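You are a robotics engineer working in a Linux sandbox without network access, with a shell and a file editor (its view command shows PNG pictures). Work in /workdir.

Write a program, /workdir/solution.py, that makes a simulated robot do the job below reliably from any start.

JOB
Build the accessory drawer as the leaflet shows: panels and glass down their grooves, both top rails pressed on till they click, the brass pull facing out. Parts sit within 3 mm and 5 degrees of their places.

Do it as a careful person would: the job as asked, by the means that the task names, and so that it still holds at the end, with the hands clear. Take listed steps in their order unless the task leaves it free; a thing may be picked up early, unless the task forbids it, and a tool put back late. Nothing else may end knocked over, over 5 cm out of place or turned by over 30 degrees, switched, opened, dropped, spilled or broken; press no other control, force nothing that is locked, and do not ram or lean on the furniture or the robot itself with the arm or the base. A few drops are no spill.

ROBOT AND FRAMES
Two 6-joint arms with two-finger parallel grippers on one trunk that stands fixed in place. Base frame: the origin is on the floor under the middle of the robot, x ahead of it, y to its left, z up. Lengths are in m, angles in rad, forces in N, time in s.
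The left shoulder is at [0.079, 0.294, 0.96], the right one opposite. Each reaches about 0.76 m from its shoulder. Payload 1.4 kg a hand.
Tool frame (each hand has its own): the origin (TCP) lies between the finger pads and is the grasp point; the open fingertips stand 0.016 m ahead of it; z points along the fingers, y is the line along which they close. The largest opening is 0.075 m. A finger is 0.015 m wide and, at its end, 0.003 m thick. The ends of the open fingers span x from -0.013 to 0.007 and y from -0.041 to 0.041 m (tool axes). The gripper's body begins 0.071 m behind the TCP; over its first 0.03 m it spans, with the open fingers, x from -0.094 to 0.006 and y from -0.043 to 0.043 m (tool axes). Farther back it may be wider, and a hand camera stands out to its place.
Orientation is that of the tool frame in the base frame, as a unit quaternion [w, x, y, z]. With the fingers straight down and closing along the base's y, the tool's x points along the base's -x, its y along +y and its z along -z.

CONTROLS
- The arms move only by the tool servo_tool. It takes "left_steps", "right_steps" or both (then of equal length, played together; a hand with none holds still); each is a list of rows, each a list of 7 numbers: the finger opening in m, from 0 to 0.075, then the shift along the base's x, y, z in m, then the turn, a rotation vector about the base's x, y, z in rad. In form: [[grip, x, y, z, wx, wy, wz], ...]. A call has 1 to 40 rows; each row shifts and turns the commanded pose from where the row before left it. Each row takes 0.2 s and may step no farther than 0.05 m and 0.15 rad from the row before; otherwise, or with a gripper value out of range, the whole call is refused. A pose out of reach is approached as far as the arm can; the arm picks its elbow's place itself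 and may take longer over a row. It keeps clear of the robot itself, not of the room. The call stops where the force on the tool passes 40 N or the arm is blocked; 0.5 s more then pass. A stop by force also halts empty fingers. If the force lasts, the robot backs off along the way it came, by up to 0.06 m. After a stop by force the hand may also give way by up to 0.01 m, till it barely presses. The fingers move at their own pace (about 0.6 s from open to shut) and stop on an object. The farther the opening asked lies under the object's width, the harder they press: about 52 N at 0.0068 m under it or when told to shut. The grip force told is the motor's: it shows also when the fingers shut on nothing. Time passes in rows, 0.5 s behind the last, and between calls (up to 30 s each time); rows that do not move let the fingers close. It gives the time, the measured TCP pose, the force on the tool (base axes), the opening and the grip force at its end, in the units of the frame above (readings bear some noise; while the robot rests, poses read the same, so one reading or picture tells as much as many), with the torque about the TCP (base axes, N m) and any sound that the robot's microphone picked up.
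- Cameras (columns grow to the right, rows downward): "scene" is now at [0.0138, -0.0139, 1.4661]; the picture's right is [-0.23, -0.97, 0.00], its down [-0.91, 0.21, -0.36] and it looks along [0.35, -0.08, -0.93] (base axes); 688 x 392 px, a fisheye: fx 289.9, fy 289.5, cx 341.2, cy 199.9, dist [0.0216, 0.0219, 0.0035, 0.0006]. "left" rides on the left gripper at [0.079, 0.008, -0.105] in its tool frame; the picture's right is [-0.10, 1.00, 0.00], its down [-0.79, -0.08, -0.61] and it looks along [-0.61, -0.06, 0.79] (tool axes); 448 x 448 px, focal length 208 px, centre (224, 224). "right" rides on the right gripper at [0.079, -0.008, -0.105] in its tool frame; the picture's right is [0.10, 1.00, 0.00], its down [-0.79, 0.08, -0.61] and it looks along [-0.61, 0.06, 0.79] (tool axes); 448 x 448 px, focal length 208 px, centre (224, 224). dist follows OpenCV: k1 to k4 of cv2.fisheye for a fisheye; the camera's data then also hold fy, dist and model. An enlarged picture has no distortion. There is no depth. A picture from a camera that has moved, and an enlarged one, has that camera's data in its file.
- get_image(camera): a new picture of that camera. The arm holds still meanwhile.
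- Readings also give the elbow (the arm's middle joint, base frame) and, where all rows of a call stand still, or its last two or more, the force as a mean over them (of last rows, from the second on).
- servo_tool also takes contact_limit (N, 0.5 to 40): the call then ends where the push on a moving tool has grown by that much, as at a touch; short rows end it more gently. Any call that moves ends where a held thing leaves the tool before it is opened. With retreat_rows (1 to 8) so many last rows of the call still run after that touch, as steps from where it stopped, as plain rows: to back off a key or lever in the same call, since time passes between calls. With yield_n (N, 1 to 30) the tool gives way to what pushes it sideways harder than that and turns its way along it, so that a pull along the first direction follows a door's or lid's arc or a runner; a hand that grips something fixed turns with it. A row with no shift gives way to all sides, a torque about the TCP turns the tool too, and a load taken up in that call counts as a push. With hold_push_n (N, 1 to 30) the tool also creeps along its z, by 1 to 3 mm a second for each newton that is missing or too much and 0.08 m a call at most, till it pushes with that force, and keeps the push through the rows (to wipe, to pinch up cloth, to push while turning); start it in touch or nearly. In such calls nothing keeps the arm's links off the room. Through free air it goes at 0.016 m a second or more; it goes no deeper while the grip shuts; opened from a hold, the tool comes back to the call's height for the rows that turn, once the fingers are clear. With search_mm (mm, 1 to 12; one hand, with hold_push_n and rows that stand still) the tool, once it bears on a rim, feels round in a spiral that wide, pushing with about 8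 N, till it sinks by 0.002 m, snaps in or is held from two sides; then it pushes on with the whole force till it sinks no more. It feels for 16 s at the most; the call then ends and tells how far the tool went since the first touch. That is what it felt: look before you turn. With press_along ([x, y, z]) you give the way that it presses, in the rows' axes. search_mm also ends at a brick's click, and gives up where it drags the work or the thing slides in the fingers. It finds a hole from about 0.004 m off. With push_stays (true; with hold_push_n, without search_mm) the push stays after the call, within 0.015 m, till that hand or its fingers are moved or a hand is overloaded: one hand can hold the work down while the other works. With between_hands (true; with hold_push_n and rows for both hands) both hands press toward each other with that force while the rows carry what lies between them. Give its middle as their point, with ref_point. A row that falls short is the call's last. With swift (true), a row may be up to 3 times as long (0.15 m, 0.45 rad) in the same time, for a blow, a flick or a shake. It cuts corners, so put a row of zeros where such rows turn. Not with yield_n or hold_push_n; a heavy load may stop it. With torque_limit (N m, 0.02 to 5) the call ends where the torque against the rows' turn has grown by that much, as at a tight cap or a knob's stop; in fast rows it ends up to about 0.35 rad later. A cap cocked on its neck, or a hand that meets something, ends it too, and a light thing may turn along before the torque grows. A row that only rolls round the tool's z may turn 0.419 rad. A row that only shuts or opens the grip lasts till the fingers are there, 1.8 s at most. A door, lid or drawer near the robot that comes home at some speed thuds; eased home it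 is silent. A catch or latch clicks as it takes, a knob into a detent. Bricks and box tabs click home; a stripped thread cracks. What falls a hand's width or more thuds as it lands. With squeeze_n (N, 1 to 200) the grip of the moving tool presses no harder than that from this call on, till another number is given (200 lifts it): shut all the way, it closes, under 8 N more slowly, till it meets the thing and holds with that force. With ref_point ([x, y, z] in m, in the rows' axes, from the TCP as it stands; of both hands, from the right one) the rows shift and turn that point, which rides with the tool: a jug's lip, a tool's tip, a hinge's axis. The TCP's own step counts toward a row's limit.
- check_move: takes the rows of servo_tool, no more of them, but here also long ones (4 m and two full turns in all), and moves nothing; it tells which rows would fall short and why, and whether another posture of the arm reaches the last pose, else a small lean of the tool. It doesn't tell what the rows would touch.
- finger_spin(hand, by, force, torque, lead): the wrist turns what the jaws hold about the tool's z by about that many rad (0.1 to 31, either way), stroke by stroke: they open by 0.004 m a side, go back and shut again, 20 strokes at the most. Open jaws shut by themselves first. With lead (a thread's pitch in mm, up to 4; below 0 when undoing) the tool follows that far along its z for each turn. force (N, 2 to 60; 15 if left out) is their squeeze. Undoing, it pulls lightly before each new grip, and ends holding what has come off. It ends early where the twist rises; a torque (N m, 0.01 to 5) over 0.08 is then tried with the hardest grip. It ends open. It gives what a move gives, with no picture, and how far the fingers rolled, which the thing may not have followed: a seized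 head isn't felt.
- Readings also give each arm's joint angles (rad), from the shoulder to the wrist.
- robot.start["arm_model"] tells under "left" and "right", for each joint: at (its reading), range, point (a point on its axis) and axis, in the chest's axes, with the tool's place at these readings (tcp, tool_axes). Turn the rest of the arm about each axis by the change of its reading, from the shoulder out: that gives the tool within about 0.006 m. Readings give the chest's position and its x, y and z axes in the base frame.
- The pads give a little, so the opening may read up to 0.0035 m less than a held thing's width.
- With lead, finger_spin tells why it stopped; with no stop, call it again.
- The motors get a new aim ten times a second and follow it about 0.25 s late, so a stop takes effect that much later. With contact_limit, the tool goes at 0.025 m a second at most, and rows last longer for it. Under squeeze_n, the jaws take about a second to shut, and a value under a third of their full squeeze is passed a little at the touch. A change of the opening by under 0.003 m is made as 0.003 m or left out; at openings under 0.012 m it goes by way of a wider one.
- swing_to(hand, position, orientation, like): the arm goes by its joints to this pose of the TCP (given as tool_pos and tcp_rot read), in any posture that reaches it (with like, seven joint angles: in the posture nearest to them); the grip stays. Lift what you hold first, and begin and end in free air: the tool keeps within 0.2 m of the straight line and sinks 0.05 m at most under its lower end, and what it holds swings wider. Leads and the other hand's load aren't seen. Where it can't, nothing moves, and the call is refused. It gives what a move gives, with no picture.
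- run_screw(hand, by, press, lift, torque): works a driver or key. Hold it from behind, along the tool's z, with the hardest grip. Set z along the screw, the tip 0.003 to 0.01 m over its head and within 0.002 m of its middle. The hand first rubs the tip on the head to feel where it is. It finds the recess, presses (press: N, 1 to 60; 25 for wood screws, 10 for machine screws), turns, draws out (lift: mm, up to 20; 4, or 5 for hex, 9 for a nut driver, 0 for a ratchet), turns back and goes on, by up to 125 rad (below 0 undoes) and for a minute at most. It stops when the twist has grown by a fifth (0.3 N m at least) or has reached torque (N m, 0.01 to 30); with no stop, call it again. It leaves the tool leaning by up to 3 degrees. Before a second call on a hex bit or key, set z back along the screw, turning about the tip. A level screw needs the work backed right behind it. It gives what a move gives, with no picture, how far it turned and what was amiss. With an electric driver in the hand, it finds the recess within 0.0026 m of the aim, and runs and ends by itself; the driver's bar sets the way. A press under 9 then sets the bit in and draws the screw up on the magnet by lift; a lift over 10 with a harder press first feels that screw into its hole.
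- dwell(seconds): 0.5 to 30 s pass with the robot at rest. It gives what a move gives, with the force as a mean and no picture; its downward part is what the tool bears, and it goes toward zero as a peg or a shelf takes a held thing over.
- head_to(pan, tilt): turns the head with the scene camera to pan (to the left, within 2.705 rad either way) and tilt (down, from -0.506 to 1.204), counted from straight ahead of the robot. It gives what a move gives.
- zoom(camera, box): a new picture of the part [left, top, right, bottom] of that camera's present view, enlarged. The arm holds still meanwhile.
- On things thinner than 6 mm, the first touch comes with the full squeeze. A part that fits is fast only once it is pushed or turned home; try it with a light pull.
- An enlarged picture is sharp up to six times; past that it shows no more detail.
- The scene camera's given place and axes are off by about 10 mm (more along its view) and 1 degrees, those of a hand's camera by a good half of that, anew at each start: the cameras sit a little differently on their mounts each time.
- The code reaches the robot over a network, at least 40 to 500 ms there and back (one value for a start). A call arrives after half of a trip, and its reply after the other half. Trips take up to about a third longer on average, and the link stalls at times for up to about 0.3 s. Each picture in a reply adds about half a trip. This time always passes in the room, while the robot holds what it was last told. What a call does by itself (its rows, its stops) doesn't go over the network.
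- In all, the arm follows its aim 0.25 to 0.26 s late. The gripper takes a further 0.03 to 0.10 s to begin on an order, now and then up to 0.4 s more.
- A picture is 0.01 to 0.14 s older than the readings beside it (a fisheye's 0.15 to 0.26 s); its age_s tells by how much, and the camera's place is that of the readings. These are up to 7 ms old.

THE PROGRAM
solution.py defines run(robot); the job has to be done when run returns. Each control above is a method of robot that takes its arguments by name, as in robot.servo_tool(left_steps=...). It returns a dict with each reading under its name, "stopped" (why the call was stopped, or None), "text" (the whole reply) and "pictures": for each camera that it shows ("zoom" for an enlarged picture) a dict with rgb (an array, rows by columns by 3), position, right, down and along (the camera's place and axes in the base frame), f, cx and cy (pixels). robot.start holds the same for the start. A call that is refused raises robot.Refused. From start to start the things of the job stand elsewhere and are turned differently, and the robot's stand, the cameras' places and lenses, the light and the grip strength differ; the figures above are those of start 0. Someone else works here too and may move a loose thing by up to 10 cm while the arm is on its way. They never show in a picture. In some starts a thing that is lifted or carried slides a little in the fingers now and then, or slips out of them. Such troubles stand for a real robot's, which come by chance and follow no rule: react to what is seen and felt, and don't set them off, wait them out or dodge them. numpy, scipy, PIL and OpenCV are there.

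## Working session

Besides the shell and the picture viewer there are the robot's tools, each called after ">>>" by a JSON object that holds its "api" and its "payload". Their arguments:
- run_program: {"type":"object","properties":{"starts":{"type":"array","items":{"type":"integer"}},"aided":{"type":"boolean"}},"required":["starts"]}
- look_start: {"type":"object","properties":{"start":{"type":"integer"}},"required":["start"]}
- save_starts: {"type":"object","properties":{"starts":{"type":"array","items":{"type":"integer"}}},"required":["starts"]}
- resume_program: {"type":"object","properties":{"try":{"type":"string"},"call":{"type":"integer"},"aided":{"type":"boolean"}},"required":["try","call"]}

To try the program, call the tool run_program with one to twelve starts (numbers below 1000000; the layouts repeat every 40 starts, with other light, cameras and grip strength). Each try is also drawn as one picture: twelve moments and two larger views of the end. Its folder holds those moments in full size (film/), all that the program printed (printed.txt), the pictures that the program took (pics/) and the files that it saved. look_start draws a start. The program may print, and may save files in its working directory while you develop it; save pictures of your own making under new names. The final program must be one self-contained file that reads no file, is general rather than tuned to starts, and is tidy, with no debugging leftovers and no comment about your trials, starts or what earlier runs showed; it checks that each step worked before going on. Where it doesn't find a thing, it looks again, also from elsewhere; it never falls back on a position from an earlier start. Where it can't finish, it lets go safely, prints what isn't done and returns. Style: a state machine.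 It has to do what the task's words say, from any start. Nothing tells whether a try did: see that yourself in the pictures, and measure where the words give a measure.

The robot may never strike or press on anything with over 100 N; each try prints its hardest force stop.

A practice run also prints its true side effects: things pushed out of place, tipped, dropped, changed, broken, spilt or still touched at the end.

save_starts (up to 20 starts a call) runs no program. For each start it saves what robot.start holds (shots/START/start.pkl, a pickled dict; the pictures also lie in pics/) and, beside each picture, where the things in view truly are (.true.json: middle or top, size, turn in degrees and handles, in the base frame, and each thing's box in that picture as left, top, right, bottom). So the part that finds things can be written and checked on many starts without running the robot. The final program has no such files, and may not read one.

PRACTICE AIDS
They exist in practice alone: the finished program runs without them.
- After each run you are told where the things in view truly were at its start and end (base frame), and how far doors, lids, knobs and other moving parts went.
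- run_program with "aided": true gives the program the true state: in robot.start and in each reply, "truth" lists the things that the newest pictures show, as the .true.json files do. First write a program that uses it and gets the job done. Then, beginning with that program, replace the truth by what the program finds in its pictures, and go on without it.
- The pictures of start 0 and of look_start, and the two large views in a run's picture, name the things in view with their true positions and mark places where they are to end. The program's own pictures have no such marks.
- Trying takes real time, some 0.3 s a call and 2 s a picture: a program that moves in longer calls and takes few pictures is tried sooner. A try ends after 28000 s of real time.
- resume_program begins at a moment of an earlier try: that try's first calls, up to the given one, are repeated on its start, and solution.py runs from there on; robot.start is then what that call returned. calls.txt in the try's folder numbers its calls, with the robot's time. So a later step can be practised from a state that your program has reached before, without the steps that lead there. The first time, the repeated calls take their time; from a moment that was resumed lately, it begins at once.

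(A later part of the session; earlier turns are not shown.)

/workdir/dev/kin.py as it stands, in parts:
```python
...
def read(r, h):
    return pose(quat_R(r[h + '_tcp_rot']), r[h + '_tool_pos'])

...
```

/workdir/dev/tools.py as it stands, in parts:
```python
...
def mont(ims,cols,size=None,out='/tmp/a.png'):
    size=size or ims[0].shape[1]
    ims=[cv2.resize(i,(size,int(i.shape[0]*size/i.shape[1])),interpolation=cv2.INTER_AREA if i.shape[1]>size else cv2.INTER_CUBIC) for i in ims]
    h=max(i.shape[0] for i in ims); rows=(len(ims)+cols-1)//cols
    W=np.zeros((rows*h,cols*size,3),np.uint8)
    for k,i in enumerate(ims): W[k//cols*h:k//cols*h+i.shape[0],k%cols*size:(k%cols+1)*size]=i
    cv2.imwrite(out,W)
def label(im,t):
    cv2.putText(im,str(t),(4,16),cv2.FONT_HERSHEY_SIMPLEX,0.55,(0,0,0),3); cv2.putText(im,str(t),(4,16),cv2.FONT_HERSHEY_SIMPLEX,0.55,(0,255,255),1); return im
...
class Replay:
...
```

```bash
cd /workdir && cat src/c_arm.py; sed -n 60,110p src/b_vision.py; cat dev/mk; cat dev/hook.py
```

```text
# ---------------------------------------------------------------- arms

class Arm:
    """Kinematics of one arm, and how its true pose differs from its readings."""
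    JOINTS = [0, 1, 3, 4, 5, 6]
    DRIFT = spread(0.7, 2.0)

    def __init__(self, name, start):
        self.name = name
        self.side = 1 if name == 'left' else -1
        self.measure_links(start['arm_model'][name], np.array(start['chest position']))
        self.hand = Body(palm_shape())
        self.fingers = [Body(finger_shape(s), self.hand) for s in (1, -1)]
        self.lens = start['pictures'][name]
        self.camera = Body(Shape([block(-12, 12, -12, 12, -26, -2)], coarse=12), self.hand)
        self.camera.expect(inv(self.told(start)) @ told_pose(self.lens), spread(0.5, [4, 4, 8]))
        sizes = zip(self.lengths / MM, (45, 38, 40), (45, 38, 90))
        self.links = [Body(Shape([block(-back, half, -half, half, -30, length + 35)], coarse=40))
                      for length, half, back in sizes]
        self.bodies = [self.hand, self.camera] + self.fingers + self.links
        self.error = np.zeros(24)
        self.error_cov = np.diag(np.r_[(np.array([0.5, 0.6, 0.6, 1.5, 1.5, 2.0]) * DEG) ** 2,
                                       np.diag(spread([0.2, 0.2, 0.8], [7, 7, 1.5])), np.diag(spread(1.5, 3)), np.diag(self.DRIFT)])
        self.angles = self.solve(self.told(start))
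        self.load = None
        self.grip = 0.075
        self.update(start)
        self.aim = self.tool

    def measure_links(self, model, chest):
        points, axes = np.array(model['point']) + chest, np.array(model['axis'])
        tool = pose(np.array(model['tool_axes']).T, model['tcp'] + chest)
        wrist = points[6] + axes[6] * ((points[5] - points[6]) @ axes[6])
        self.base = np.r_[points[0, :2], points[1, 2]]
        self.shoulder = norm(points[1, :2] - points[0, :2])
        self.lengths = norm(np.diff([points[1], points[3], points[4], wrist], axis=0))
        self.wrist = apply(inv(tool), wrist[None])[0]
        angles = self.solve(tool)
        signs = np.sign((axes[self.JOINTS] * self.jacobian(angles)[:3].T).sum(1))
        room = (np.array(model['range']) - np.array(model['at'])[:, None])[self.JOINTS]
        self.limits = np.sort(angles[:, None] + signs[:, None] * room, 1)
        self.limits[2, 0] = 0.3

    def told(self, reading):
        w, x, y, z = reading[self.name + '_tcp_rot']
        return pose(Rotation.from_quat([x, y, z, w]).as_matrix(), reading[self.name + '_tool_pos'])

    def solve(self, tools):
        """Joint angles that give these tool poses."""
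        turn = tools[..., :3, :3]
        x, y, z = np.moveaxis(tools[..., :3, 3] + turn @ self.wrist - self.base, -1, 0)
        heading = np.arctan2(y, x)
        c, s = np.cos(heading), np.sin(heading)
        across = c[..., None] * turn[..., 1, :] - s[..., None] * turn[..., 0, :]
        pitch = np.arctan2(c * turn[..., 0, 2] + s * turn[..., 1, 2], turn[..., 2, 2]) % (2 * np.pi)
        upper, fore, last = self.lengths
        out, up = np.hypot(x, y) - self.shoulder - last * np.sin(pitch), z - last * np.cos(pitch)
        elbow = np.arccos(np.clip((out ** 2 + up ** 2 - upper ** 2 - fore ** 2) / (2 * upper * fore), -1, 1))
        shoulder = np.arctan2(out, up) - np.arctan2(fore * np.sin(elbow), upper + fore * np.cos(elbow))
        return np.stack([heading, shoulder, elbow, pitch - shoulder - elbow,
                         -np.arcsin(np.clip(across[..., 2], -1, 1)), np.arctan2(across[..., 0], across[..., 1])], -1)

    def joint_frames(self, angles):
        """Frames of the six joints and of the tool."""
        steps = [pose(rot_z(angles[0]), self.base), pose(rot_y(angles[1]), (self.shoulder, 0, 0)),
                 pose(rot_y(angles[2]), (0, 0, self.lengths[0])), pose(rot_y(angles[3]), (0, 0, self.lengths[1])),
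                 pose(rot_x(angles[4]), (0, 0, self.lengths[2])), pose(rot_z(angles[5])), shift(*-self.wrist)]
        frames = steps[:1]
        for step in steps[1:]:
            frames.append(frames[-1] @ step)
        return np.array(frames)

    def jacobian(self, angles):
        """Turn and shift of the tool, in base axes, for each joint."""
        frames = self.joint_frames(angles)
        axes = frames[range(6), :3, [2, 1, 1, 1, 0, 2]]
        return np.vstack([axes.T, np.cross(axes, frames[6, :3, 3] - frames[:6, :3, 3]).T])

    def room(self, angles):
        """How far the joints are from their ends."""
        return np.minimum(angles - self.limits[:, 0], self.limits[:, 1] - angles).min(-1)

    def strain(self, tools):
        """A cost that grows as these tool poses near the end of the arm's reach."""
        room = self.room(self.solve(tools))
        return np.where(room > 0.06, (np.maximum(0.4 - room, 0) / 0.12) ** 2, np.inf)

    def within_reach(self, tool):
        """Joint angles for the reading that brings the hand truly nearest to this pose."""
        return self.nearest_angles(self.reading_for(tool))

    def nearest_angles(self, tool):
        """Joint angles for this reading, or for the nearest that the joints allow."""
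        angles, bounds = self.solve(tool), (self.limits + [0.02, -0.02]).T
        if self.room(angles) > 0.02:
            return angles
        return least_squares(lambda tried: to_twist(inv(tool) @ self.tool_at(tried)) * np.repeat([0.15, 1], 3),
                             np.clip(angles, *bounds), bounds=bounds, method='dogbox', max_nfev=8).x

    def tool_at(self, angles):
        return self.joint_frames(angles)[-1]

    def error_map(self, tool):
        """How joint, base, tool and passing errors displace the tool, in its own axes."""
        return np.hstack([twist_map(pose(tool[:3, :3])) @ self.jacobian(self.solve(tool)),
                          twist_map(shift(-0.4, 0, -BOARD_TOP) @ tool), np.eye(6), np.eye(6)])

    def correction(self, tool):
        return from_twist(self.error_map(tool) @ self.error)

    def reading_for(self, tool):
        """The reading at which the hand truly is at this pose."""
        return tool @ inv(self.correction(tool @ inv(self.correction(tool))))

    def update(self, reading):
        self.tool = self.told(reading)
        self.opening = reading[self.name + '_opening']
        self.force = np.array(reading.get(self.name + '_mean force', reading[self.name + '_contact_force']))
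        before, self.angles = self.angles, self.solve(self.tool)
        kept = np.r_[np.ones(18), np.full(6, np.exp(-norm(self.angles - before) / 0.5))]
        self.error = self.error * kept
        self.error_cov = self.error_cov * np.outer(kept, kept)
        self.error_cov[18:, 18:] += self.DRIFT * (1.001 - kept[-1] ** 2)
        for finger, s in zip(self.fingers, (1, -1)):
            finger.local = shift(y=s * self.opening / 2)
        for link, frame in zip(self.links, self.joint_frames(self.angles)[1:]):
            link.local = frame
        self.predict()

    def predict(self):
        effect = self.error_map(self.tool)
        self.hand.expect(self.tool @ self.correction(self.tool), effect @ self.error_cov @ effect.T)

    def loosen(self, cov):
        self.error_cov[18:, 18:] += cov
        self.predict()

    def learn(self):
        """Take the hand's fitted pose into the error model."""
        hand, effect = self.hand, self.error_map(self.tool)
        self.error_cov[18:, 18:] += hand.prior_cov - effect @ self.error_cov @ effect.T
        gain = self.error_cov @ effect.T @ inv(hand.prior_cov)
        self.error = self.error + gain @ (to_twist(inv(self.tool) @ hand.local) - to_twist(inv(self.tool) @ hand.prior))
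        self.error_cov = self.error_cov + gain @ (hand.cov - hand.prior_cov) @ gain.T
        self.error_cov = (self.error_cov + self.error_cov.T) / 2
        self.loosen(0.02 * self.DRIFT)

    def hull(self, opening):
        """Points on the gripper, in the tool's frame."""
        return np.vstack([f.shape.hull + [0, s * opening / 2, 0] for f, s in zip(self.fingers, (1, -1))]
                         + [self.hand.shape.hull, apply(self.camera.local, self.camera.shape.hull)])

    def posed(self, angles):
        """The arm's bodies as they would stand at these joint angles."""
        frames = self.joint_frames(angles)
        hand = Body(self.hand.shape, None, frames[-1])
        return ([hand] + [Body(body.shape, hand, body.local) for body in [self.camera] + self.fingers]
                + [Body(link.shape, None, frame) for link, frame in zip(self.links, frames[1:])])

    @property
    def rest_angles(self):
        return np.array([1.25 * self.side, -0.35, 1.85, 1.2, 0.0, 0.0])

    @property
    def parked(self):
        return norm(self.angles - self.rest_angles) < 0.2


def rows_through(frames, grip, speed):
    """Servo rows that lead through the poses, starting and ending gently."""
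    frames = np.array(frames)
    turns = Rotation.from_matrix(frames[:, :3, :3])
    steps = np.maximum(norm(np.diff(frames[:, :3, 3], axis=0)), (turns[1:] * turns[:-1].inv()).magnitude() / 3)
    marks = np.r_[0, np.cumsum(steps + 1e-9)]
    count = int(marks[-1] / (0.2 * speed)) + (4 if marks[-1] > 0.1 * speed else 2)
    pace = np.minimum(np.minimum(np.arange(count) + 1, count - np.arange(count)), 3)
    rows, last = [], frames[0]
    for at in np.interp(np.cumsum(pace) / pace.sum() * marks[-1], marks, np.arange(len(marks))):
        k = min(int(at), len(frames) - 2)
        frame = between(frames[k], frames[k + 1], at - k)
        rows.append([float(v) for v in (grip, *(frame - last)[:3, 3], *rotvec(frame[:3, :3] @ last[:3, :3].T))])
        last = frame
    return rows


            pixels, depth = self.project(body.blocks)
            outside = (pixels < 0).all(1).any(1) | (pixels > self.size).all(1).any(1) | (depth < 0).all(1)
            found.append(body.planes[~outside])
        return np.concatenate(found)

    def shows(self, points, bodies):
        """Which of the points are in the picture and not hidden by the bodies."""
        seen = self.frames(*self.project(points))
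        seen[seen] = ~ray_hits(self.camera.world[:3, 3], points[seen], self.blocks_in_sight(bodies))
        return seen

    def edge_points(self, body, scenery, step, most):
        """Visible points on a body's edges: place, pixel, normal in the picture."""
        frame = body.world
        points = apply(frame, body.shape.points)
        pixels, depth = self.project(points)
        along = self.project(points + body.shape.tangents @ frame[:3, :3].T * MM)[0] - pixels
        density = np.minimum(norm(along) / step, 1) * self.frames(pixels, depth)
        keep = body.shape.rank < density * min(1, 2 * most / (density.sum() + 1))
        keep[keep] = self.shows(points[keep], [b for b in scenery if b is not body and not b.shape.clear] + [body])
        along = along[keep] / norm(along[keep])[:, None]
        return points[keep], pixels[keep], along[:, ::-1] * [-1, 1]

    def edges_near(self, body, pixels, normals, reach, count):
        """Offsets along each normal at which the picture has an edge, and how well each suits."""
        steps = np.arange(-np.ceil(reach.max()) - 3, np.ceil(reach.max()) + 4)
        tangents = normals[:, ::-1] * [1, -1]
        line = pixels[:, None] + normals[:, None] * steps[:, None]
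        gx, gy = (sum(sample(slope, line + k * tangents[:, None]) for k in (-2, 0, 2)) / 3 for slope in self.slopes)
        nx, ny = normals.T.astype(np.float32)[..., None, None]
        across, lengthwise = norm(gx * nx + gy * ny), norm(gx * ny - gy * nx)[:, 3:-3]
        before, peak, after = across[:, 2:-4], across[:, 3:-3], across[:, 4:-2]
        weight = peak ** 2 / (peak ** 2 + self.grain ** 2 + 6 * lengthwise ** 2)
        weight *= (peak >= before) & (peak > after) & (weight > 0.3) & (abs(steps[3:-3]) <= reach[:, None])
        if body.shape.tint is not None:
            colour = sample(self.image, line)
            tint = colour @ body.shape.tint / (colour.sum(2) + 30)
            inward = self.covers(body, pixels + 3 * normals) * 1.0 - self.covers(body, pixels - 3 * normals)
            suits = 0.65 + 0.55 * np.tanh((tint[:, 6:] - tint[:, :-6]) * inward[:, None])
            weight = weight * np.maximum(suits, 0.1 if body.shape.clear else 0.55)
        offset = steps[3:-3] + 0.5 * (before - after) / np.minimum(before - 2 * peak + after, -1e-3)
        best = np.argsort(-weight, 1)[:, :count]
        return np.take_along_axis(offset, best, 1), np.take_along_axis(weight, best, 1)

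    @cached_property
    def nearest_edges(self):
        """For eight directions and for every pixel, the nearest edge pixel that faces that way."""
        gx, gy = self.slopes
        doubled = (gx * gx - gy * gy + 2j * gx * gy).sum(2)
        way = 20 * np.sqrt(doubled)
        edges = cv2.Canny(way.real.astype(np.int16), way.imag.astype(np.int16), 25 * self.grain, 50 * self.grain, L2gradient=True) > 0
#!/bin/sh
cd /workdir; cat src/*.py dev/rec.py dev/hook.py $@ > solution.py; python3 -m pyflakes solution.py 2>/dev/null; python3 -c "import runpy; runpy.run_path('solution.py')"
np.set_printoptions(precision=2,suppress=True,linewidth=170)
import functools as _ft
def _wrap(cls,name,after=None,before=None):
    f=getattr(cls,name)
    @_ft.wraps(f)
    def g(s,*a,**k):
        if before: before(s,*a,**k)
        r=f(s,*a,**k)
        if after: after(s,r,*a,**k)
        return r
    setattr(cls,name,g)
def _nm(b): return getattr(b,'name','board')
_fits=[]
_wrap(World,'fit',lambda w,r,*a: _fits.append(r))
def _obs(w,shows,views,marks,thing=None,doubts=None):
    arms=[a for a in w.arms if any(v.camera is a.camera for v in views)]
    k=int(len(_fits)>1 and _fits[1].support()-0.04>_fits[0].support()); fit=w._last=_fits[k]
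    sup=lambda bs:'/'.join('%02.0f'%(100*fit.support(bs,[v])) for v in views)
    log('  ',w.robot.n,'obs'+['','n','W'][len(_fits)-1+k],' '.join(a.name[0]+tw(inv(a.tool)@a.hand.world) for a in arms),'M',sup(marks),*(['T',sup([thing]),'d'+tw(inv(thing.prior)@thing.local)] if thing else []))
_wrap(World,'observe',_obs,lambda *a: _fits.clear())
_wrap(World,'best_pose',lambda w,r,b,fr,d,v: log('  ',w.robot.n,'best',_nm(b),'%.2f'%r,show(b.world)),lambda *a: _fits.clear())
_wrap(World,'listen',lambda w,r,rd: log('  ',w.robot.n,'HEARD',rd['heard']) if rd.get('heard') else None)
def _task(p,t):
    if t: log('TASK',t.thing.name,t.arm.name,'to',_nm(t.base),'take',show(t.take),'goal',show(t.goal if t.goal.ndim==2 else t.goal[-1]),t.goal.shape[:-2])
_wrap(Planner,'next_transfer',_task)
_wrap(Mover,'can_travel',lambda m,r,a,t: log('   lookout',r and show(t)))
_wrap(Job,'measure',lambda j,r,d=None: log('      OFF',(j.offset/MM).ravel().round(1),'roll %.1f'%(to_twist(inv(j.task.over_goal(0))@j.task.thing.world)[0]/DEG),'lead',((j.task.arm.aim-j.task.arm.tool)[:3,3]/MM).round(0),'inhand',tw(j.task.hold@inv(j.task.arm.hand.world)@j.task.thing.world)))
_wrap(Mover,'set_grip',lambda m,r,a,o: log('   grip',a.opening))
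_wrap(Mover,'stand',lambda m,r,a,c,**k: log('   push',k['hold_push_n'],a.force,show(a.tool)) if k.get('hold_push_n') else None)
for _n,_f in list(vars(Job).items()):
    if callable(_f) and _f.__code__.co_argcount==1 and _n not in ('run','check_load') and not hasattr(_f,'__wrapped__'):
        _wrap(Job,_n,None,lambda j,_n=_n: log(j.robot.n,'%.0fs'%j.robot.t,_n.upper()))
import builtins as _bi
def print(*a,**k):
    _bi.print(*a,**k)
    if 'file' not in k: log('PRINT',*a)
def run(robot):
    global JOB
    JOB=Job(Recorder(robot))
    try: JOB.run()
    except Exception:
        import traceback; log(traceback.format_exc()); print('CRASH',traceback.format_exc()[-300:])
```

```bash
cd /workdir && cat runs/020_start25/printed.txt | head -40; head -70 runs/020_start25/dbg.txt | cut -c1-200
```

```text
grasp: the fingers did not shut squarely on the brass pull
grasp: the fingers did not shut squarely on the brass pull
grasp: the fingers did not shut squarely on the brass pull
approach: the brass pull is not where it was seen
grasp: the fingers did not shut squarely on the brass pull
descend: the brass pull has moved
approach: the brass pull is not where it was seen
grasp: the fingers did not shut squarely on the brass pull
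Not done: back panel, first side panel, second side panel, glass pane, first top rail, second top rail, brass pull.
0 0s WAKE
4 8s SURVEY
   8 best drawer floor 0.90 (563.8 3.6 748.0 | y-82.3 p0.0 r0.0)
   9 best back panel 0.99 (518.0 -271.8 783.6 | y-0.8 p-0.0 r-0.1)
   10 best first side panel 0.97 (555.1 224.1 783.5 | y-0.8 p0.0 r-0.0)
   11 best second side panel 0.96 (556.1 289.3 783.5 | y-0.7 p0.0 r0.0)
   12 best glass pane 0.91 (519.1 -206.3 783.6 | y-0.9 p0.1 r-0.2)
   16 best drawer floor 0.80 (564.1 3.3 748.0 | y-82.3 p0.0 r0.0)
   16 best drawer floor 0.73 (564.1 3.3 748.0 | y97.7 p-0.0 r-0.0)
16 10s LOOK_ROUND
   19 best drawer floor 0.89 (563.8 3.5 748.0 | y-82.3 p0.0 r0.0)
   20 best back panel 0.98 (518.0 -271.7 783.6 | y-0.8 p-0.0 r-0.1)
   21 best first side panel 0.96 (555.3 224.2 783.5 | y-0.8 p0.1 r0.0)
   22 best second side panel 0.97 (556.0 289.1 783.6 | y-0.7 p0.1 r0.0)
   23 best glass pane 0.92 (518.9 -206.2 783.7 | y-0.9 p0.1 r-0.3)
   24 best first top rail 0.97 (530.1 367.0 757.0 | y178.7 p0.9 r-0.7)
   25 best second top rail 0.99 (466.6 -370.0 758.4 | y145.5 p-3.5 r-5.2)
   26 best brass pull 0.57 (307.8 614.4 757.8 | y-91.6 p-2.5 r21.5)
   26 best brass pull 0.56 (307.8 614.3 757.8 | y-91.5 p-2.5 r21.6)
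   27 best brass pull 0.45 (276.4 -350.8 757.7 | y7.5 p0.1 r6.8)
   27 best brass pull 0.46 (276.4 -350.8 757.7 | y7.3 p0.1 r7.0)
   28 best brass pull 0.61 (329.9 -377.5 757.9 | y-92.6 p-3.9 r34.8)
   28 best brass pull 0.60 (330.0 -377.5 757.8 | y-92.5 p-3.9 r34.8)
28 10s PLAN
TASK brass pull left to board take (1.9 -0.0 15.6 | y-0.0 p7.0 r180.0) goal (-410.0 -135.0 8.3 | y0.0 p0.0 r16.0) ()
28 10s APPROACH
   31 obsn l[-0.0 -0.0 0.0|-0.0 0.0 0.0] M 00
   31 best brass pull 0.51 (306.7 616.4 745.5 | y-93.9 p-1.7 r18.2)
   31 best brass pull 0.51 (306.7 616.4 745.5 | y-93.9 p-1.7 r18.1)
31 37s DESCEND
   34 obsn l[-0.0 0.0 -0.0|-0.0 -0.0 0.0] M 00/00 T 43/44 d[1.0 0.0 -0.0|0.0 -0.0 -0.1]
   37 obsn l[-0.0 0.0 0.0|0.0 0.0 0.0] M 00/00 T 32/44 d[1.1 0.0 -0.1|0.1 -0.0 -0.1]
37 44s GRASP
   grip 0.0
PRINT grasp: the fingers did not shut squarely on the brass pull
38 47s RECOVER
   grip 0.0399
40 50s LOOK_ROUND
   44 best drawer floor 0.89 (563.8 3.5 748.0 | y-82.3 p0.0 r0.0)
   45 best back panel 0.99 (518.4 -271.5 783.5 | y-0.9 p0.0 r-0.1)
   46 best first side panel 0.97 (555.3 224.1 783.6 | y-0.7 p0.1 r0.0)
   47 best second side panel 0.97 (556.0 289.1 783.7 | y-0.7 p0.1 r0.0)
   48 best glass pane 0.91 (518.7 -206.2 783.9 | y-0.9 p0.1 r-0.2)
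   49 best first top rail 0.96 (527.4 364.9 760.9 | y179.0 p0.4 r-0.5)
   50 best second top rail 0.99 (464.7 -368.5 761.6 | y145.4 p-3.8 r-4.9)
   51 best brass pull 0.52 (310.7 613.9 750.9 | y-91.5 p-2.9 r21.6)
   51 best brass pull 0.52 (310.7 613.9 750.9 | y-91.5 p-2.9 r21.7)
   52 best brass pull 0.45 (276.4 -349.0 757.1 | y7.2 p-0.1 r14.3)
   52 best brass pull 0.44 (276.5 -349.0 757.1 | y7.1 p-0.1 r14.2)
   53 best brass pull 0.56 (307.7 614.3 757.9 | y-91.3 p-2.2 r21.6)
   53 best brass pull 0.57 (307.7 614.3 757.9 | y-91.3 p-2.2 r21.7)
   54 best brass pull 0.62 (330.0 -377.5 757.7 | y-92.5 p-3.7 r34.8)
   54 best brass pull 0.60 (330.1 -377.5 757.6 | y-92.5 p-3.8 r34.8)
54 53s PLAN
TASK brass pull right to board take (1.9 1.4 15.5 | y179.4 p-7.0 r-175.0) goal (410.0 -135.0 8.3 | y180.0 p0.0 r16.0) ()
54 53s APPROACH
   57 obs r[1.1 3.1 -2.9|8.8 -3.8 0.6] M 86
   57 best brass pull 0.59 (331.1 -379.5 755.3 | y-92.8 p-3.7 r30.2)
   57 best brass pull 0.60 (331.0 -379.5 755.5 | y-92.8 p-3.7 r30.2)
57 80s DESCEND
   60 obsn r[1.5 2.9 -3.1|9.5 -4.8 0.4] M 87/80 T 56/54 d[-1.6 0.0 -0.0|0.0 -0.5 0.0]
   63 obsn r[1.6 2.9 -3.3|10.3 -4.4 0.0] M 83/88 T 44/46 d[-0.2 0.0 -0.1|0.2 -0.0 0.2]
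   66 obsn r[1.6 2.9 -3.3|10.5 -4.4 0.1] M 85/79 T 53/48 d[0.1 0.0 1.1|0.0 -1.3 0.6]
66 90s GRASP
   grip 0.0
PRINT grasp: the fingers did not shut squarely on the brass pull
67 93s RECOVER
   grip 0.0399
70 97s LOOK_ROUND
   74 best drawer floor 0.89 (563.8 3.5 748.0 | y-82.3 p0.0 r0.0)
```

```bash
cd /workdir && cat dev/replay.py dev/track.py dev/calls.py dev/ed.py; cat dev/tools.py | head -80
```

```text
# usage: replay.py rundir cols size n1 n2 ... [cur] [v] -> overlays of the fits that ended at these calls
exec(open('/workdir/dev/tools.py').read())
d=sys.argv[1]; cur='cur' in sys.argv; verbose='v' in sys.argv
cols,size=int(sys.argv[2]),int(sys.argv[3]); NS=[int(a) for a in sys.argv[4:] if a.isdigit()]
src=open('/workdir/solution.py' if cur else d+'/solution.py').read()
exec(compile(src,'solution.py','exec'))
R=Replay(d); Recorder=lambda r:r
log=(lambda *a: _bi.print(*a) if R.n>=min(NS)-3 else None) if verbose else (lambda *a:None)
IM={}
def draw(w,*a):
    if R.n in NS:
        f=_fits[-1]; IM[R.n]=[label(overlay(v,f.bodies,f.scenery,k=size/v.size[0],step=8),R.n) for v in f.views]
_wrap(World,'observe',draw); _wrap(World,'best_pose',draw)
R.log=R.log[:max(NS)+1]
try: run(R)
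except EndOfLog as e: _bi.print('end',e)
mont([i for n in NS for i in IM.get(n,[])],cols,size)
# usage: track.py rundir name -> true pose changes of a thing
exec(open('/workdir/dev/tools.py').read())
last=None
for n,name,a,r in load_log(sys.argv[1]):
    T=r.get('truth',[]); T=T['things'] if isinstance(T,dict) else T
    T=[t for t in T if sys.argv[2] in t['name'] and 'size' in t]
    s=[(t['centre'],t['yaw'],t.get('tilt')) for t in T]
    if s and not (last and all(x in last for x in s)): print(n,s); last=s
# usage: calls.py rundir first last -> servo calls and replies in brief
exec(open('/workdir/dev/tools.py').read())
for n,name,a,r in load_log(sys.argv[1])[int(sys.argv[2]):int(sys.argv[3])+1]:
    if name!='servo_tool': continue
    h='left' if 'left_steps' in a else 'right'; rows=np.array(a[h+'_steps'])
    extra=[l for l in r['text'].split('\n') if not l.startswith(('left_','right_','chest','head','time_s'))]
    print(n,h[0],len(rows),(rows[:,1:4].sum(0)/MM).round(1),'->',np.array(r[h+'_tool_pos'])*1000,'F',r[h+'_contact_force'],'o',r[h+'_opening'],np.array(r[h+'_joint angles']).round(2),' '.join(extra)[:160])
def sub(f,a,b):
    f=__import__('glob').glob('/workdir/src/'+f+'*')[0] if '/' not in f else f
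    s=open(f).read(); assert s.count(a)==1,(f,a,s.count(a)); open(f,'w').write(s.replace(a,b))
import glob,pickle,json,time,sys,os
import numpy as np,cv2
os.system("rm -f /tmp/a.png")
np.set_printoptions(precision=3,suppress=True,linewidth=170)
for f in sorted(glob.glob('/workdir/src/*.py')): exec(compile(open(f).read(),f,'exec'))
def overlay(view,bodies,scenery=None,k=1,step=5):
    im=np.asarray(view.lens['rgb'])[...,::-1].copy()
    if k!=1: im=cv2.resize(im,None,fx=k,fy=k,interpolation=cv2.INTER_CUBIC)
    cols=[(0,0,255),(0,200,0),(255,0,255),(255,100,0),(0,140,255),(200,200,0)]
    for i,b in enumerate(bodies):
        if not len(b.shape.points): continue
        p,px,n=view.edge_points(b,scenery or bodies,step/k,5000)
        for u,v in (px+.5)*k-.5: cv2.circle(im,(int(round(u*4)),int(round(v*4))),3,cols[i%6],-1,cv2.LINE_AA,2)
    return im
def mont(ims,cols,size=None,out='/tmp/a.png'):
    size=size or ims[0].shape[1]
    ims=[cv2.resize(i,(size,int(i.shape[0]*size/i.shape[1])),interpolation=cv2.INTER_AREA if i.shape[1]>size else cv2.INTER_CUBIC) for i in ims]
    h=max(i.shape[0] for i in ims); rows=(len(ims)+cols-1)//cols
    W=np.zeros((rows*h,cols*size,3),np.uint8)
    for k,i in enumerate(ims): W[k//cols*h:k//cols*h+i.shape[0],k%cols*size:(k%cols+1)*size]=i
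    cv2.imwrite(out,W)
def label(im,t):
    cv2.putText(im,str(t),(4,16),cv2.FONT_HERSHEY_SIMPLEX,0.55,(0,0,0),3); cv2.putText(im,str(t),(4,16),cv2.FONT_HERSHEY_SIMPLEX,0.55,(0,255,255),1); return im
def show(T):
    e=Rotation.from_matrix(T[:3,:3]).as_euler('ZYX',degrees=True)
    return '(%.1f %.1f %.1f | y%.1f p%.1f r%.1f)'%(*T[:3,3]*1000,*e)
def tw(T):
    t=to_twist(T); return '[%.2f %.2f %.2f deg %.1f %.1f %.1f mm]'%(*t[:3]/DEG,*t[3:]/MM)
def sd(c):
    t=np.sqrt(np.diag(c)); return '<%.2f %.2f %.2f deg %.2f %.2f %.2f mm>'%(*t[:3]/DEG,*t[3:]/MM)
def load_log(d):
    out=[]; f=open(d+'/log.pkl','rb')
    while True:
        try: out.append(pickle.load(f))
        except EOFError: return out
class EndOfLog(BaseException): pass
class Replay:
    class Refused(Exception): pass
    def __init__(s,d):
        s.d=d; s.log=load_log(d); s.n=0; s.t=0
        fs=sorted((f for f in os.listdir(d+'/pics') if f.endswith('png') and not f.startswith('000')),key=lambda f:int(f.split('_')[0]))
        s.files=dict(zip([e[0] for e in s.log[1:] if e[3].get('pictures')],fs)); s.start=s.get(0)
    def get(s,n):
        r=dict(s.log[n][3]); s.t=r.get('time_s',s.t)
        if 'refused' in r: raise s.Refused(r['refused'])
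        r['pictures']={c:dict(p,rgb=cv2.imread(s.d+'/pics/'+(s.files[n] if n else '000_%s.png'%c))[...,::-1]) for c,p in r['pictures'].items()}
        return r
    def __getattr__(s,name):
        def call(**a):
            s.n+=1
            if s.n>=len(s.log) or s.log[s.n][1]!=name: raise EndOfLog((s.n,name))
            return s.get(s.n)
        return call
def true_things(s):
    T={}
    for c in ('scene','left','right'):
        for t in json.load(open(f'/workdir/shots/{s%40}/pics/000_{c}.true.json'))['things']:
            if 'size' in t: T[(t['name'],tuple(t['centre']))]=t
    return list(T.values())
log=print
def det_sets():
    class O: start=pickle.load(open('/workdir/shots/0/start.pkl','rb'))
    for s,head,L,pics,T in pickle.load(open('/workdir/dev/det.pkl','rb')):
        w=World(O); w.arms=[]; w.head.local=head
        for p in w.parts[:4]: p.found=True
        for b,l in zip(w.things,L): b.local=l
        yield s,w,[View(p,w.head) for p in pics],[(t,View(p,w.head),f) for t,p,f in T]
def crop(im,view,body,m=15):
    px=view.project(body.box)[0]; c=(px.min(0)+px.max(0))/2; h=(px.max(0)-px.min(0)).max()/2+m
    k=im.shape[0]/view.size[1]
    return cv2.getRectSubPix(im,(int(2*h*k),)*2,tuple(map(float,c*k)))
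def true_world(s):
    class O: start=pickle.load(open('/workdir/shots/%d/start.pkl'%s,'rb'))
    w=World(O); P={}
    for t in true_things(s):
        n=t['name'][:2]; T=flat_pose(*t['centre'][:2],(t['yaw']+(90 if n in('si','to') else 0))*DEG,t['centre'][2])
        if n=='br': T=shift(z=.001)@T@pose(rot_x(t['tilt']*DEG))
        if n=='to': T=shift(z=.001)@T
        P.setdefault(n,[]).append(T)
    w.board.local=P['ba'][0]@inv(w.parts[0].rack); w.board.local[2,3]=BOARD_TOP
```

```bash
cd /workdir && export OMP_NUM_THREADS=1 && cat > /tmp/v.py <<'E'
exec(open('/workdir/dev/tools.py').read())
d=sys.argv[1]; R=Replay(d)
ims=[]
for n in map(int,sys.argv[4:]):
    ims.append(label(cv2.imread(d+'/pics/'+R.files[n]),n))
mont(ims,int(sys.argv[2]),int(sys.argv[3]))
E
cp /tmp/v.py dev/pics.py; python3 dev/pics.py runs/020_start25 3 600 17 18 19 26 27 28; python3 dev/track.py runs/020_start25 brass
```

```text
0 [([0.498, 0.428, 0.756], 4.0, 16)]
```

View /tmp/a.png

```text
The path /tmp/a.png does not exist. Please provide a valid path.
```

```bash
cd /workdir && export OMP_NUM_THREADS=1 && python3 dev/pics.py runs/020_start25 3 600 17 18 19 26 27 28
```

```text
(no output)
```

View /tmp/a.png

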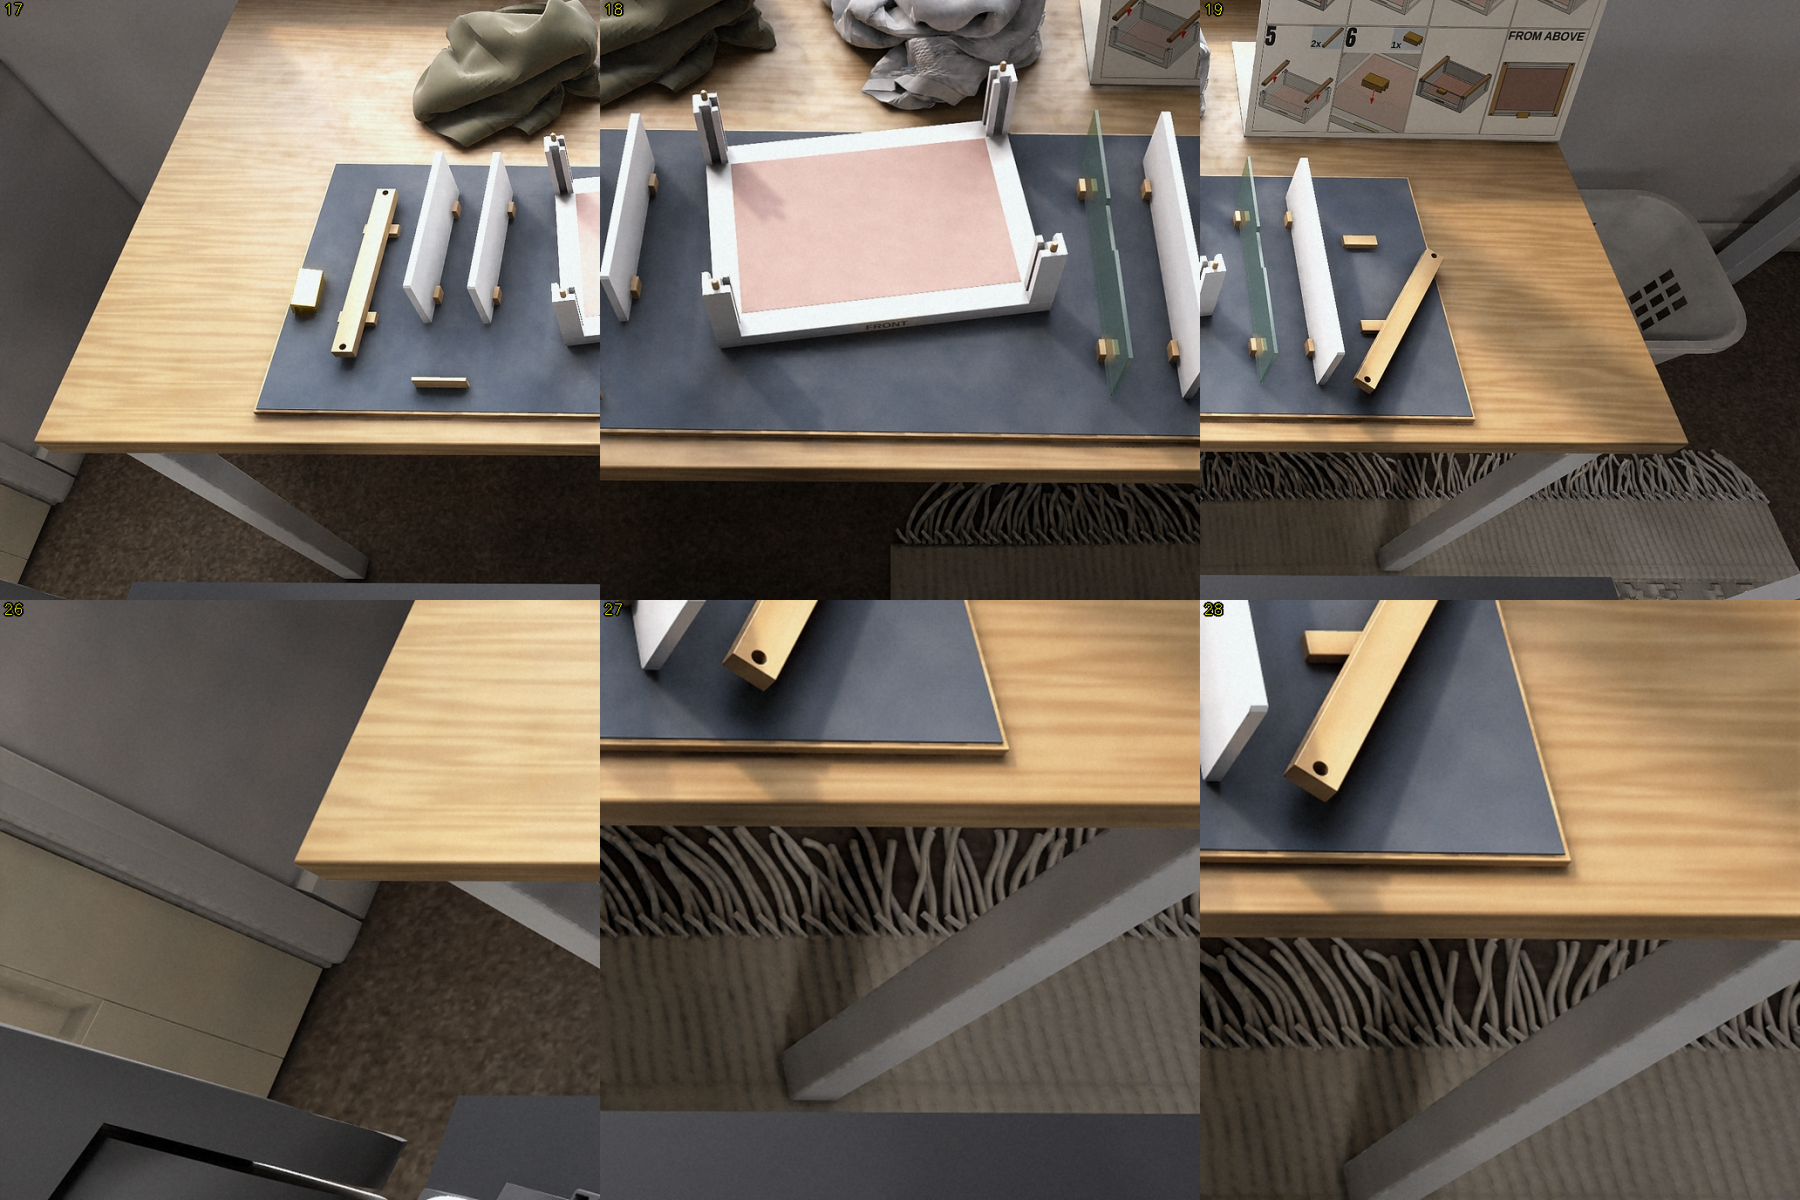

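```bash
cd /workdir && grep -n "PRINT\|TASK" runs/020_start19/dbg.txt | cut -c1-200; n=$(grep -n "lift: the drawer" runs/020_start19/dbg.txt | head -1 | cut -d: -f1); sed -n "$((n-28)),$((n+22))p" runs/020_start19/dbg.txt | cut -c1-200
```

```text
52:TASK brass pull left to board take (-0.0 9.7 7.1 | y90.0 p54.0 r180.0) goal (-230.0 -105.0 8.3 | y180.0 p0.0 r16.0) ()
84:TASK drawer floor right to board take (-139.0 99.0 76.0 | y-0.0 p0.0 r180.0) goal (41.0 4.6 0.0 | y-163.0 p0.0 r-0.0) (3,)
110:TASK back panel right to drawer floor take (-0.0 0.0 22.0 | y180.0 p0.0 r180.0) goal (0.0 99.0 51.6 | y0.0 p0.0 r0.0) ()
159:TASK first side panel right to drawer floor take (10.7 -0.0 21.9 | y-0.0 p42.0 r180.0) goal (-139.0 0.0 51.6 | y90.0 p0.0 r0.0) ()
206:TASK second side panel left to drawer floor take (-3.9 0.0 23.0 | y180.0 p14.0 r180.0) goal (139.0 0.0 51.6 | y-90.0 p0.0 r0.0) ()
278:TASK drawer floor right to board take (-64.3 99.0 77.1 | y-0.0 p21.0 r180.0) goal (0.0 -25.0 0.0 | y-56.3 p0.0 r0.0) (23,)
294:PRINT drag: the drawer does not follow the hand
335:TASK drawer floor right to board take (71.9 99.0 76.6 | y-0.0 p7.0 r180.0) goal (0.0 -25.0 0.0 | y-35.6 p0.0 r0.0) (22,)
395:TASK glass pane right to drawer floor take (-3.9 0.0 23.0 | y180.0 p14.0 r180.0) goal (0.0 -99.0 51.6 | y180.0 p0.0 r0.0) ()
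403:PRINT grasp: the fingers did not shut squarely on the glass pane
444:TASK glass pane right to drawer floor take (-3.9 0.0 23.0 | y180.0 p14.0 r180.0) goal (0.0 -99.0 51.6 | y180.0 p0.0 r0.0) ()
504:TASK first top rail left to drawer floor take (-7.5 0.0 12.7 | y180.0 p28.0 r180.0) goal (-139.0 0.0 94.0 | y90.0 p0.0 r0.0) ()
515:PRINT lift: the drawer is not where it was seen
521:PRINT regain: the drawer is not where it was seen
527:PRINT regain: the drawer is not where it was seen
533:PRINT regain: the drawer is not where it was seen
539:PRINT regain: the drawer is not where it was seen
545:PRINT regain: the drawer is not where it was seen
551:PRINT regain: the drawer is not where it was seen
557:PRINT regain: the drawer is not where it was seen
565:PRINT Not done: first top rail, second top rail, brass pull.
      OFF [ 0.2 -0.   0.5  0.2  0.1  2.1] roll 0.4 lead [ 2. -3. -1.] inhand [-0.2 1.4 0.5|-22.8 -0.3 0.1]
   613 obs l[-1.9 1.6 -1.3|6.3 -5.8 -9.8] M 91/88/88 T 95/70/81 d[0.4 0.0 0.0|-0.0 -0.1 0.2]
      OFF [ 0.1 -0.  -0.1  0.1  0.2  1.3] roll 0.4 lead [ 1. -2. -5.] inhand [-0.2 1.5 0.5|-22.5 0.7 0.3]
   617 obs l[-1.9 1.6 -1.3|6.1 -5.8 -9.8] M 92/90/84 T 96/68/81 d[0.3 -0.1 0.0|-0.0 -0.1 0.8]
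      OFF [ 0.1  0.  -0.   0.1  0.2  1.2] roll 0.3 lead [ 2. -3. -9.] inhand [-0.3 1.4 0.4|-22.4 -0.9 1.1]
617 1139s RELEASE
   grip 0.0277
620 1147s CHECK
   623 obs l[-1.9 1.6 -1.3|6.1 -5.8 -9.7] M 93/90/88 T 94/75/91 d[-0.2 0.2 0.0|-0.0 0.3 -1.1]
      OFF [ 0.   0.1 -0.2  0.   0.2  0.3] roll -0.2 lead [0. 0. 0.] inhand [-0.5 1.8 0.2|-26.6 -0.9 -53.3]
623 1147s LOOK_ROUND
   628 best drawer floor 0.90 (471.2 -27.0 748.0 | y-133.4 p0.0 r0.0)
   629 best first top rail 0.99 (426.0 361.5 755.5 | y42.0 p0.1 r0.1)
   630 best second top rail 0.98 (479.4 -429.2 757.6 | y166.4 p-2.2 r2.5)
   631 best brass pull 0.87 (281.6 216.8 747.9 | y96.3 p-0.2 r17.5)
   631 best brass pull 0.87 (281.6 216.8 747.9 | y96.3 p-0.2 r17.5)
631 1162s PLAN
TASK first top rail left to drawer floor take (-7.5 0.0 12.7 | y180.0 p28.0 r180.0) goal (-139.0 0.0 94.0 | y90.0 p0.0 r0.0) ()
631 1162s APPROACH
   633 obsn l[-1.2 -1.6 -3.1|-1.1 16.2 -4.0] M 17 T 98 d[2.0 0.7 -0.3|-1.0 3.6 -1.1]
633 1176s DESCEND
   635 obsn l[-1.2 -1.5 -3.2|-0.7 16.4 -3.7] M 16 T 97 d[-0.1 -0.2 -0.0|0.1 0.1 0.2]
   637 obsn l[-1.2 -1.5 -3.2|-0.6 16.5 -3.8] M 19 T 95 d[1.4 -0.2 0.0|-0.0 0.1 -0.2]
   639 obsn l[-1.2 -1.5 -3.2|-0.6 16.5 -3.5] M 14 T 97 d[1.2 -0.0 0.1|0.0 0.1 0.1]
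639 1189s GRASP
   grip 0.021
640 1194s LIFT
   643 obsn l[-1.2 -1.5 -3.2|-0.4 16.2 -3.1] M 13/63 T 79/57 d[-0.1 0.2 -0.0|0.0 -0.1 0.8]
PRINT lift: the drawer is not where it was seen
643 1196s RECOVER
   grip 0.021
644 1204s REGAIN
   648 best drawer floor 0.90 (471.2 -27.0 748.0 | y-133.4 p0.0 r0.0)
   650 obsn l[-1.2 -1.5 -3.2|-0.4 16.2 -3.2] M 15/64 T 78/53 d[-0.0 -0.0 -0.1|-0.1 0.0 0.2]
PRINT regain: the drawer is not where it was seen
650 1205s RECOVER
   grip 0.0209
651 1214s REGAIN
   654 best drawer floor 0.91 (471.2 -27.0 748.0 | y-133.4 p0.0 r0.0)
   656 obsn l[-1.2 -1.5 -3.2|-0.4 16.2 -3.2] M 14/64 T 78/53 d[-0.0 -0.0 -0.1|-0.1 0.0 0.1]
PRINT regain: the drawer is not where it was seen
656 1214s RECOVER
   grip 0.0209
657 1223s REGAIN
   660 best drawer floor 0.90 (471.2 -27.0 748.0 | y-133.4 p0.0 r0.0)
   662 obsn l[-1.2 -1.5 -3.2|-0.4 16.2 -3.2] M 12/64 T 80/53 d[-0.0 -0.5 0.0|0.2 0.1 0.6]
PRINT regain: the drawer is not where it was seen
662 1223s RECOVER
   grip 0.0209
663 1232s REGAIN
   666 best drawer floor 0.91 (471.2 -27.0 748.0 | y-133.4 p0.0 r0.0)
```

```bash
cd /workdir && export OMP_NUM_THREADS=1 && time python3 dev/replay.py runs/020_start19 3 560 633 639 643 2>&1 | tail -3
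```

```text
grasp: the fingers did not shut squarely on the glass pane
lift: the drawer is not where it was seen
end (644, 'servo_tool')
real	4m42.129s
user	4m38.852s
sys	0m3.364s
```

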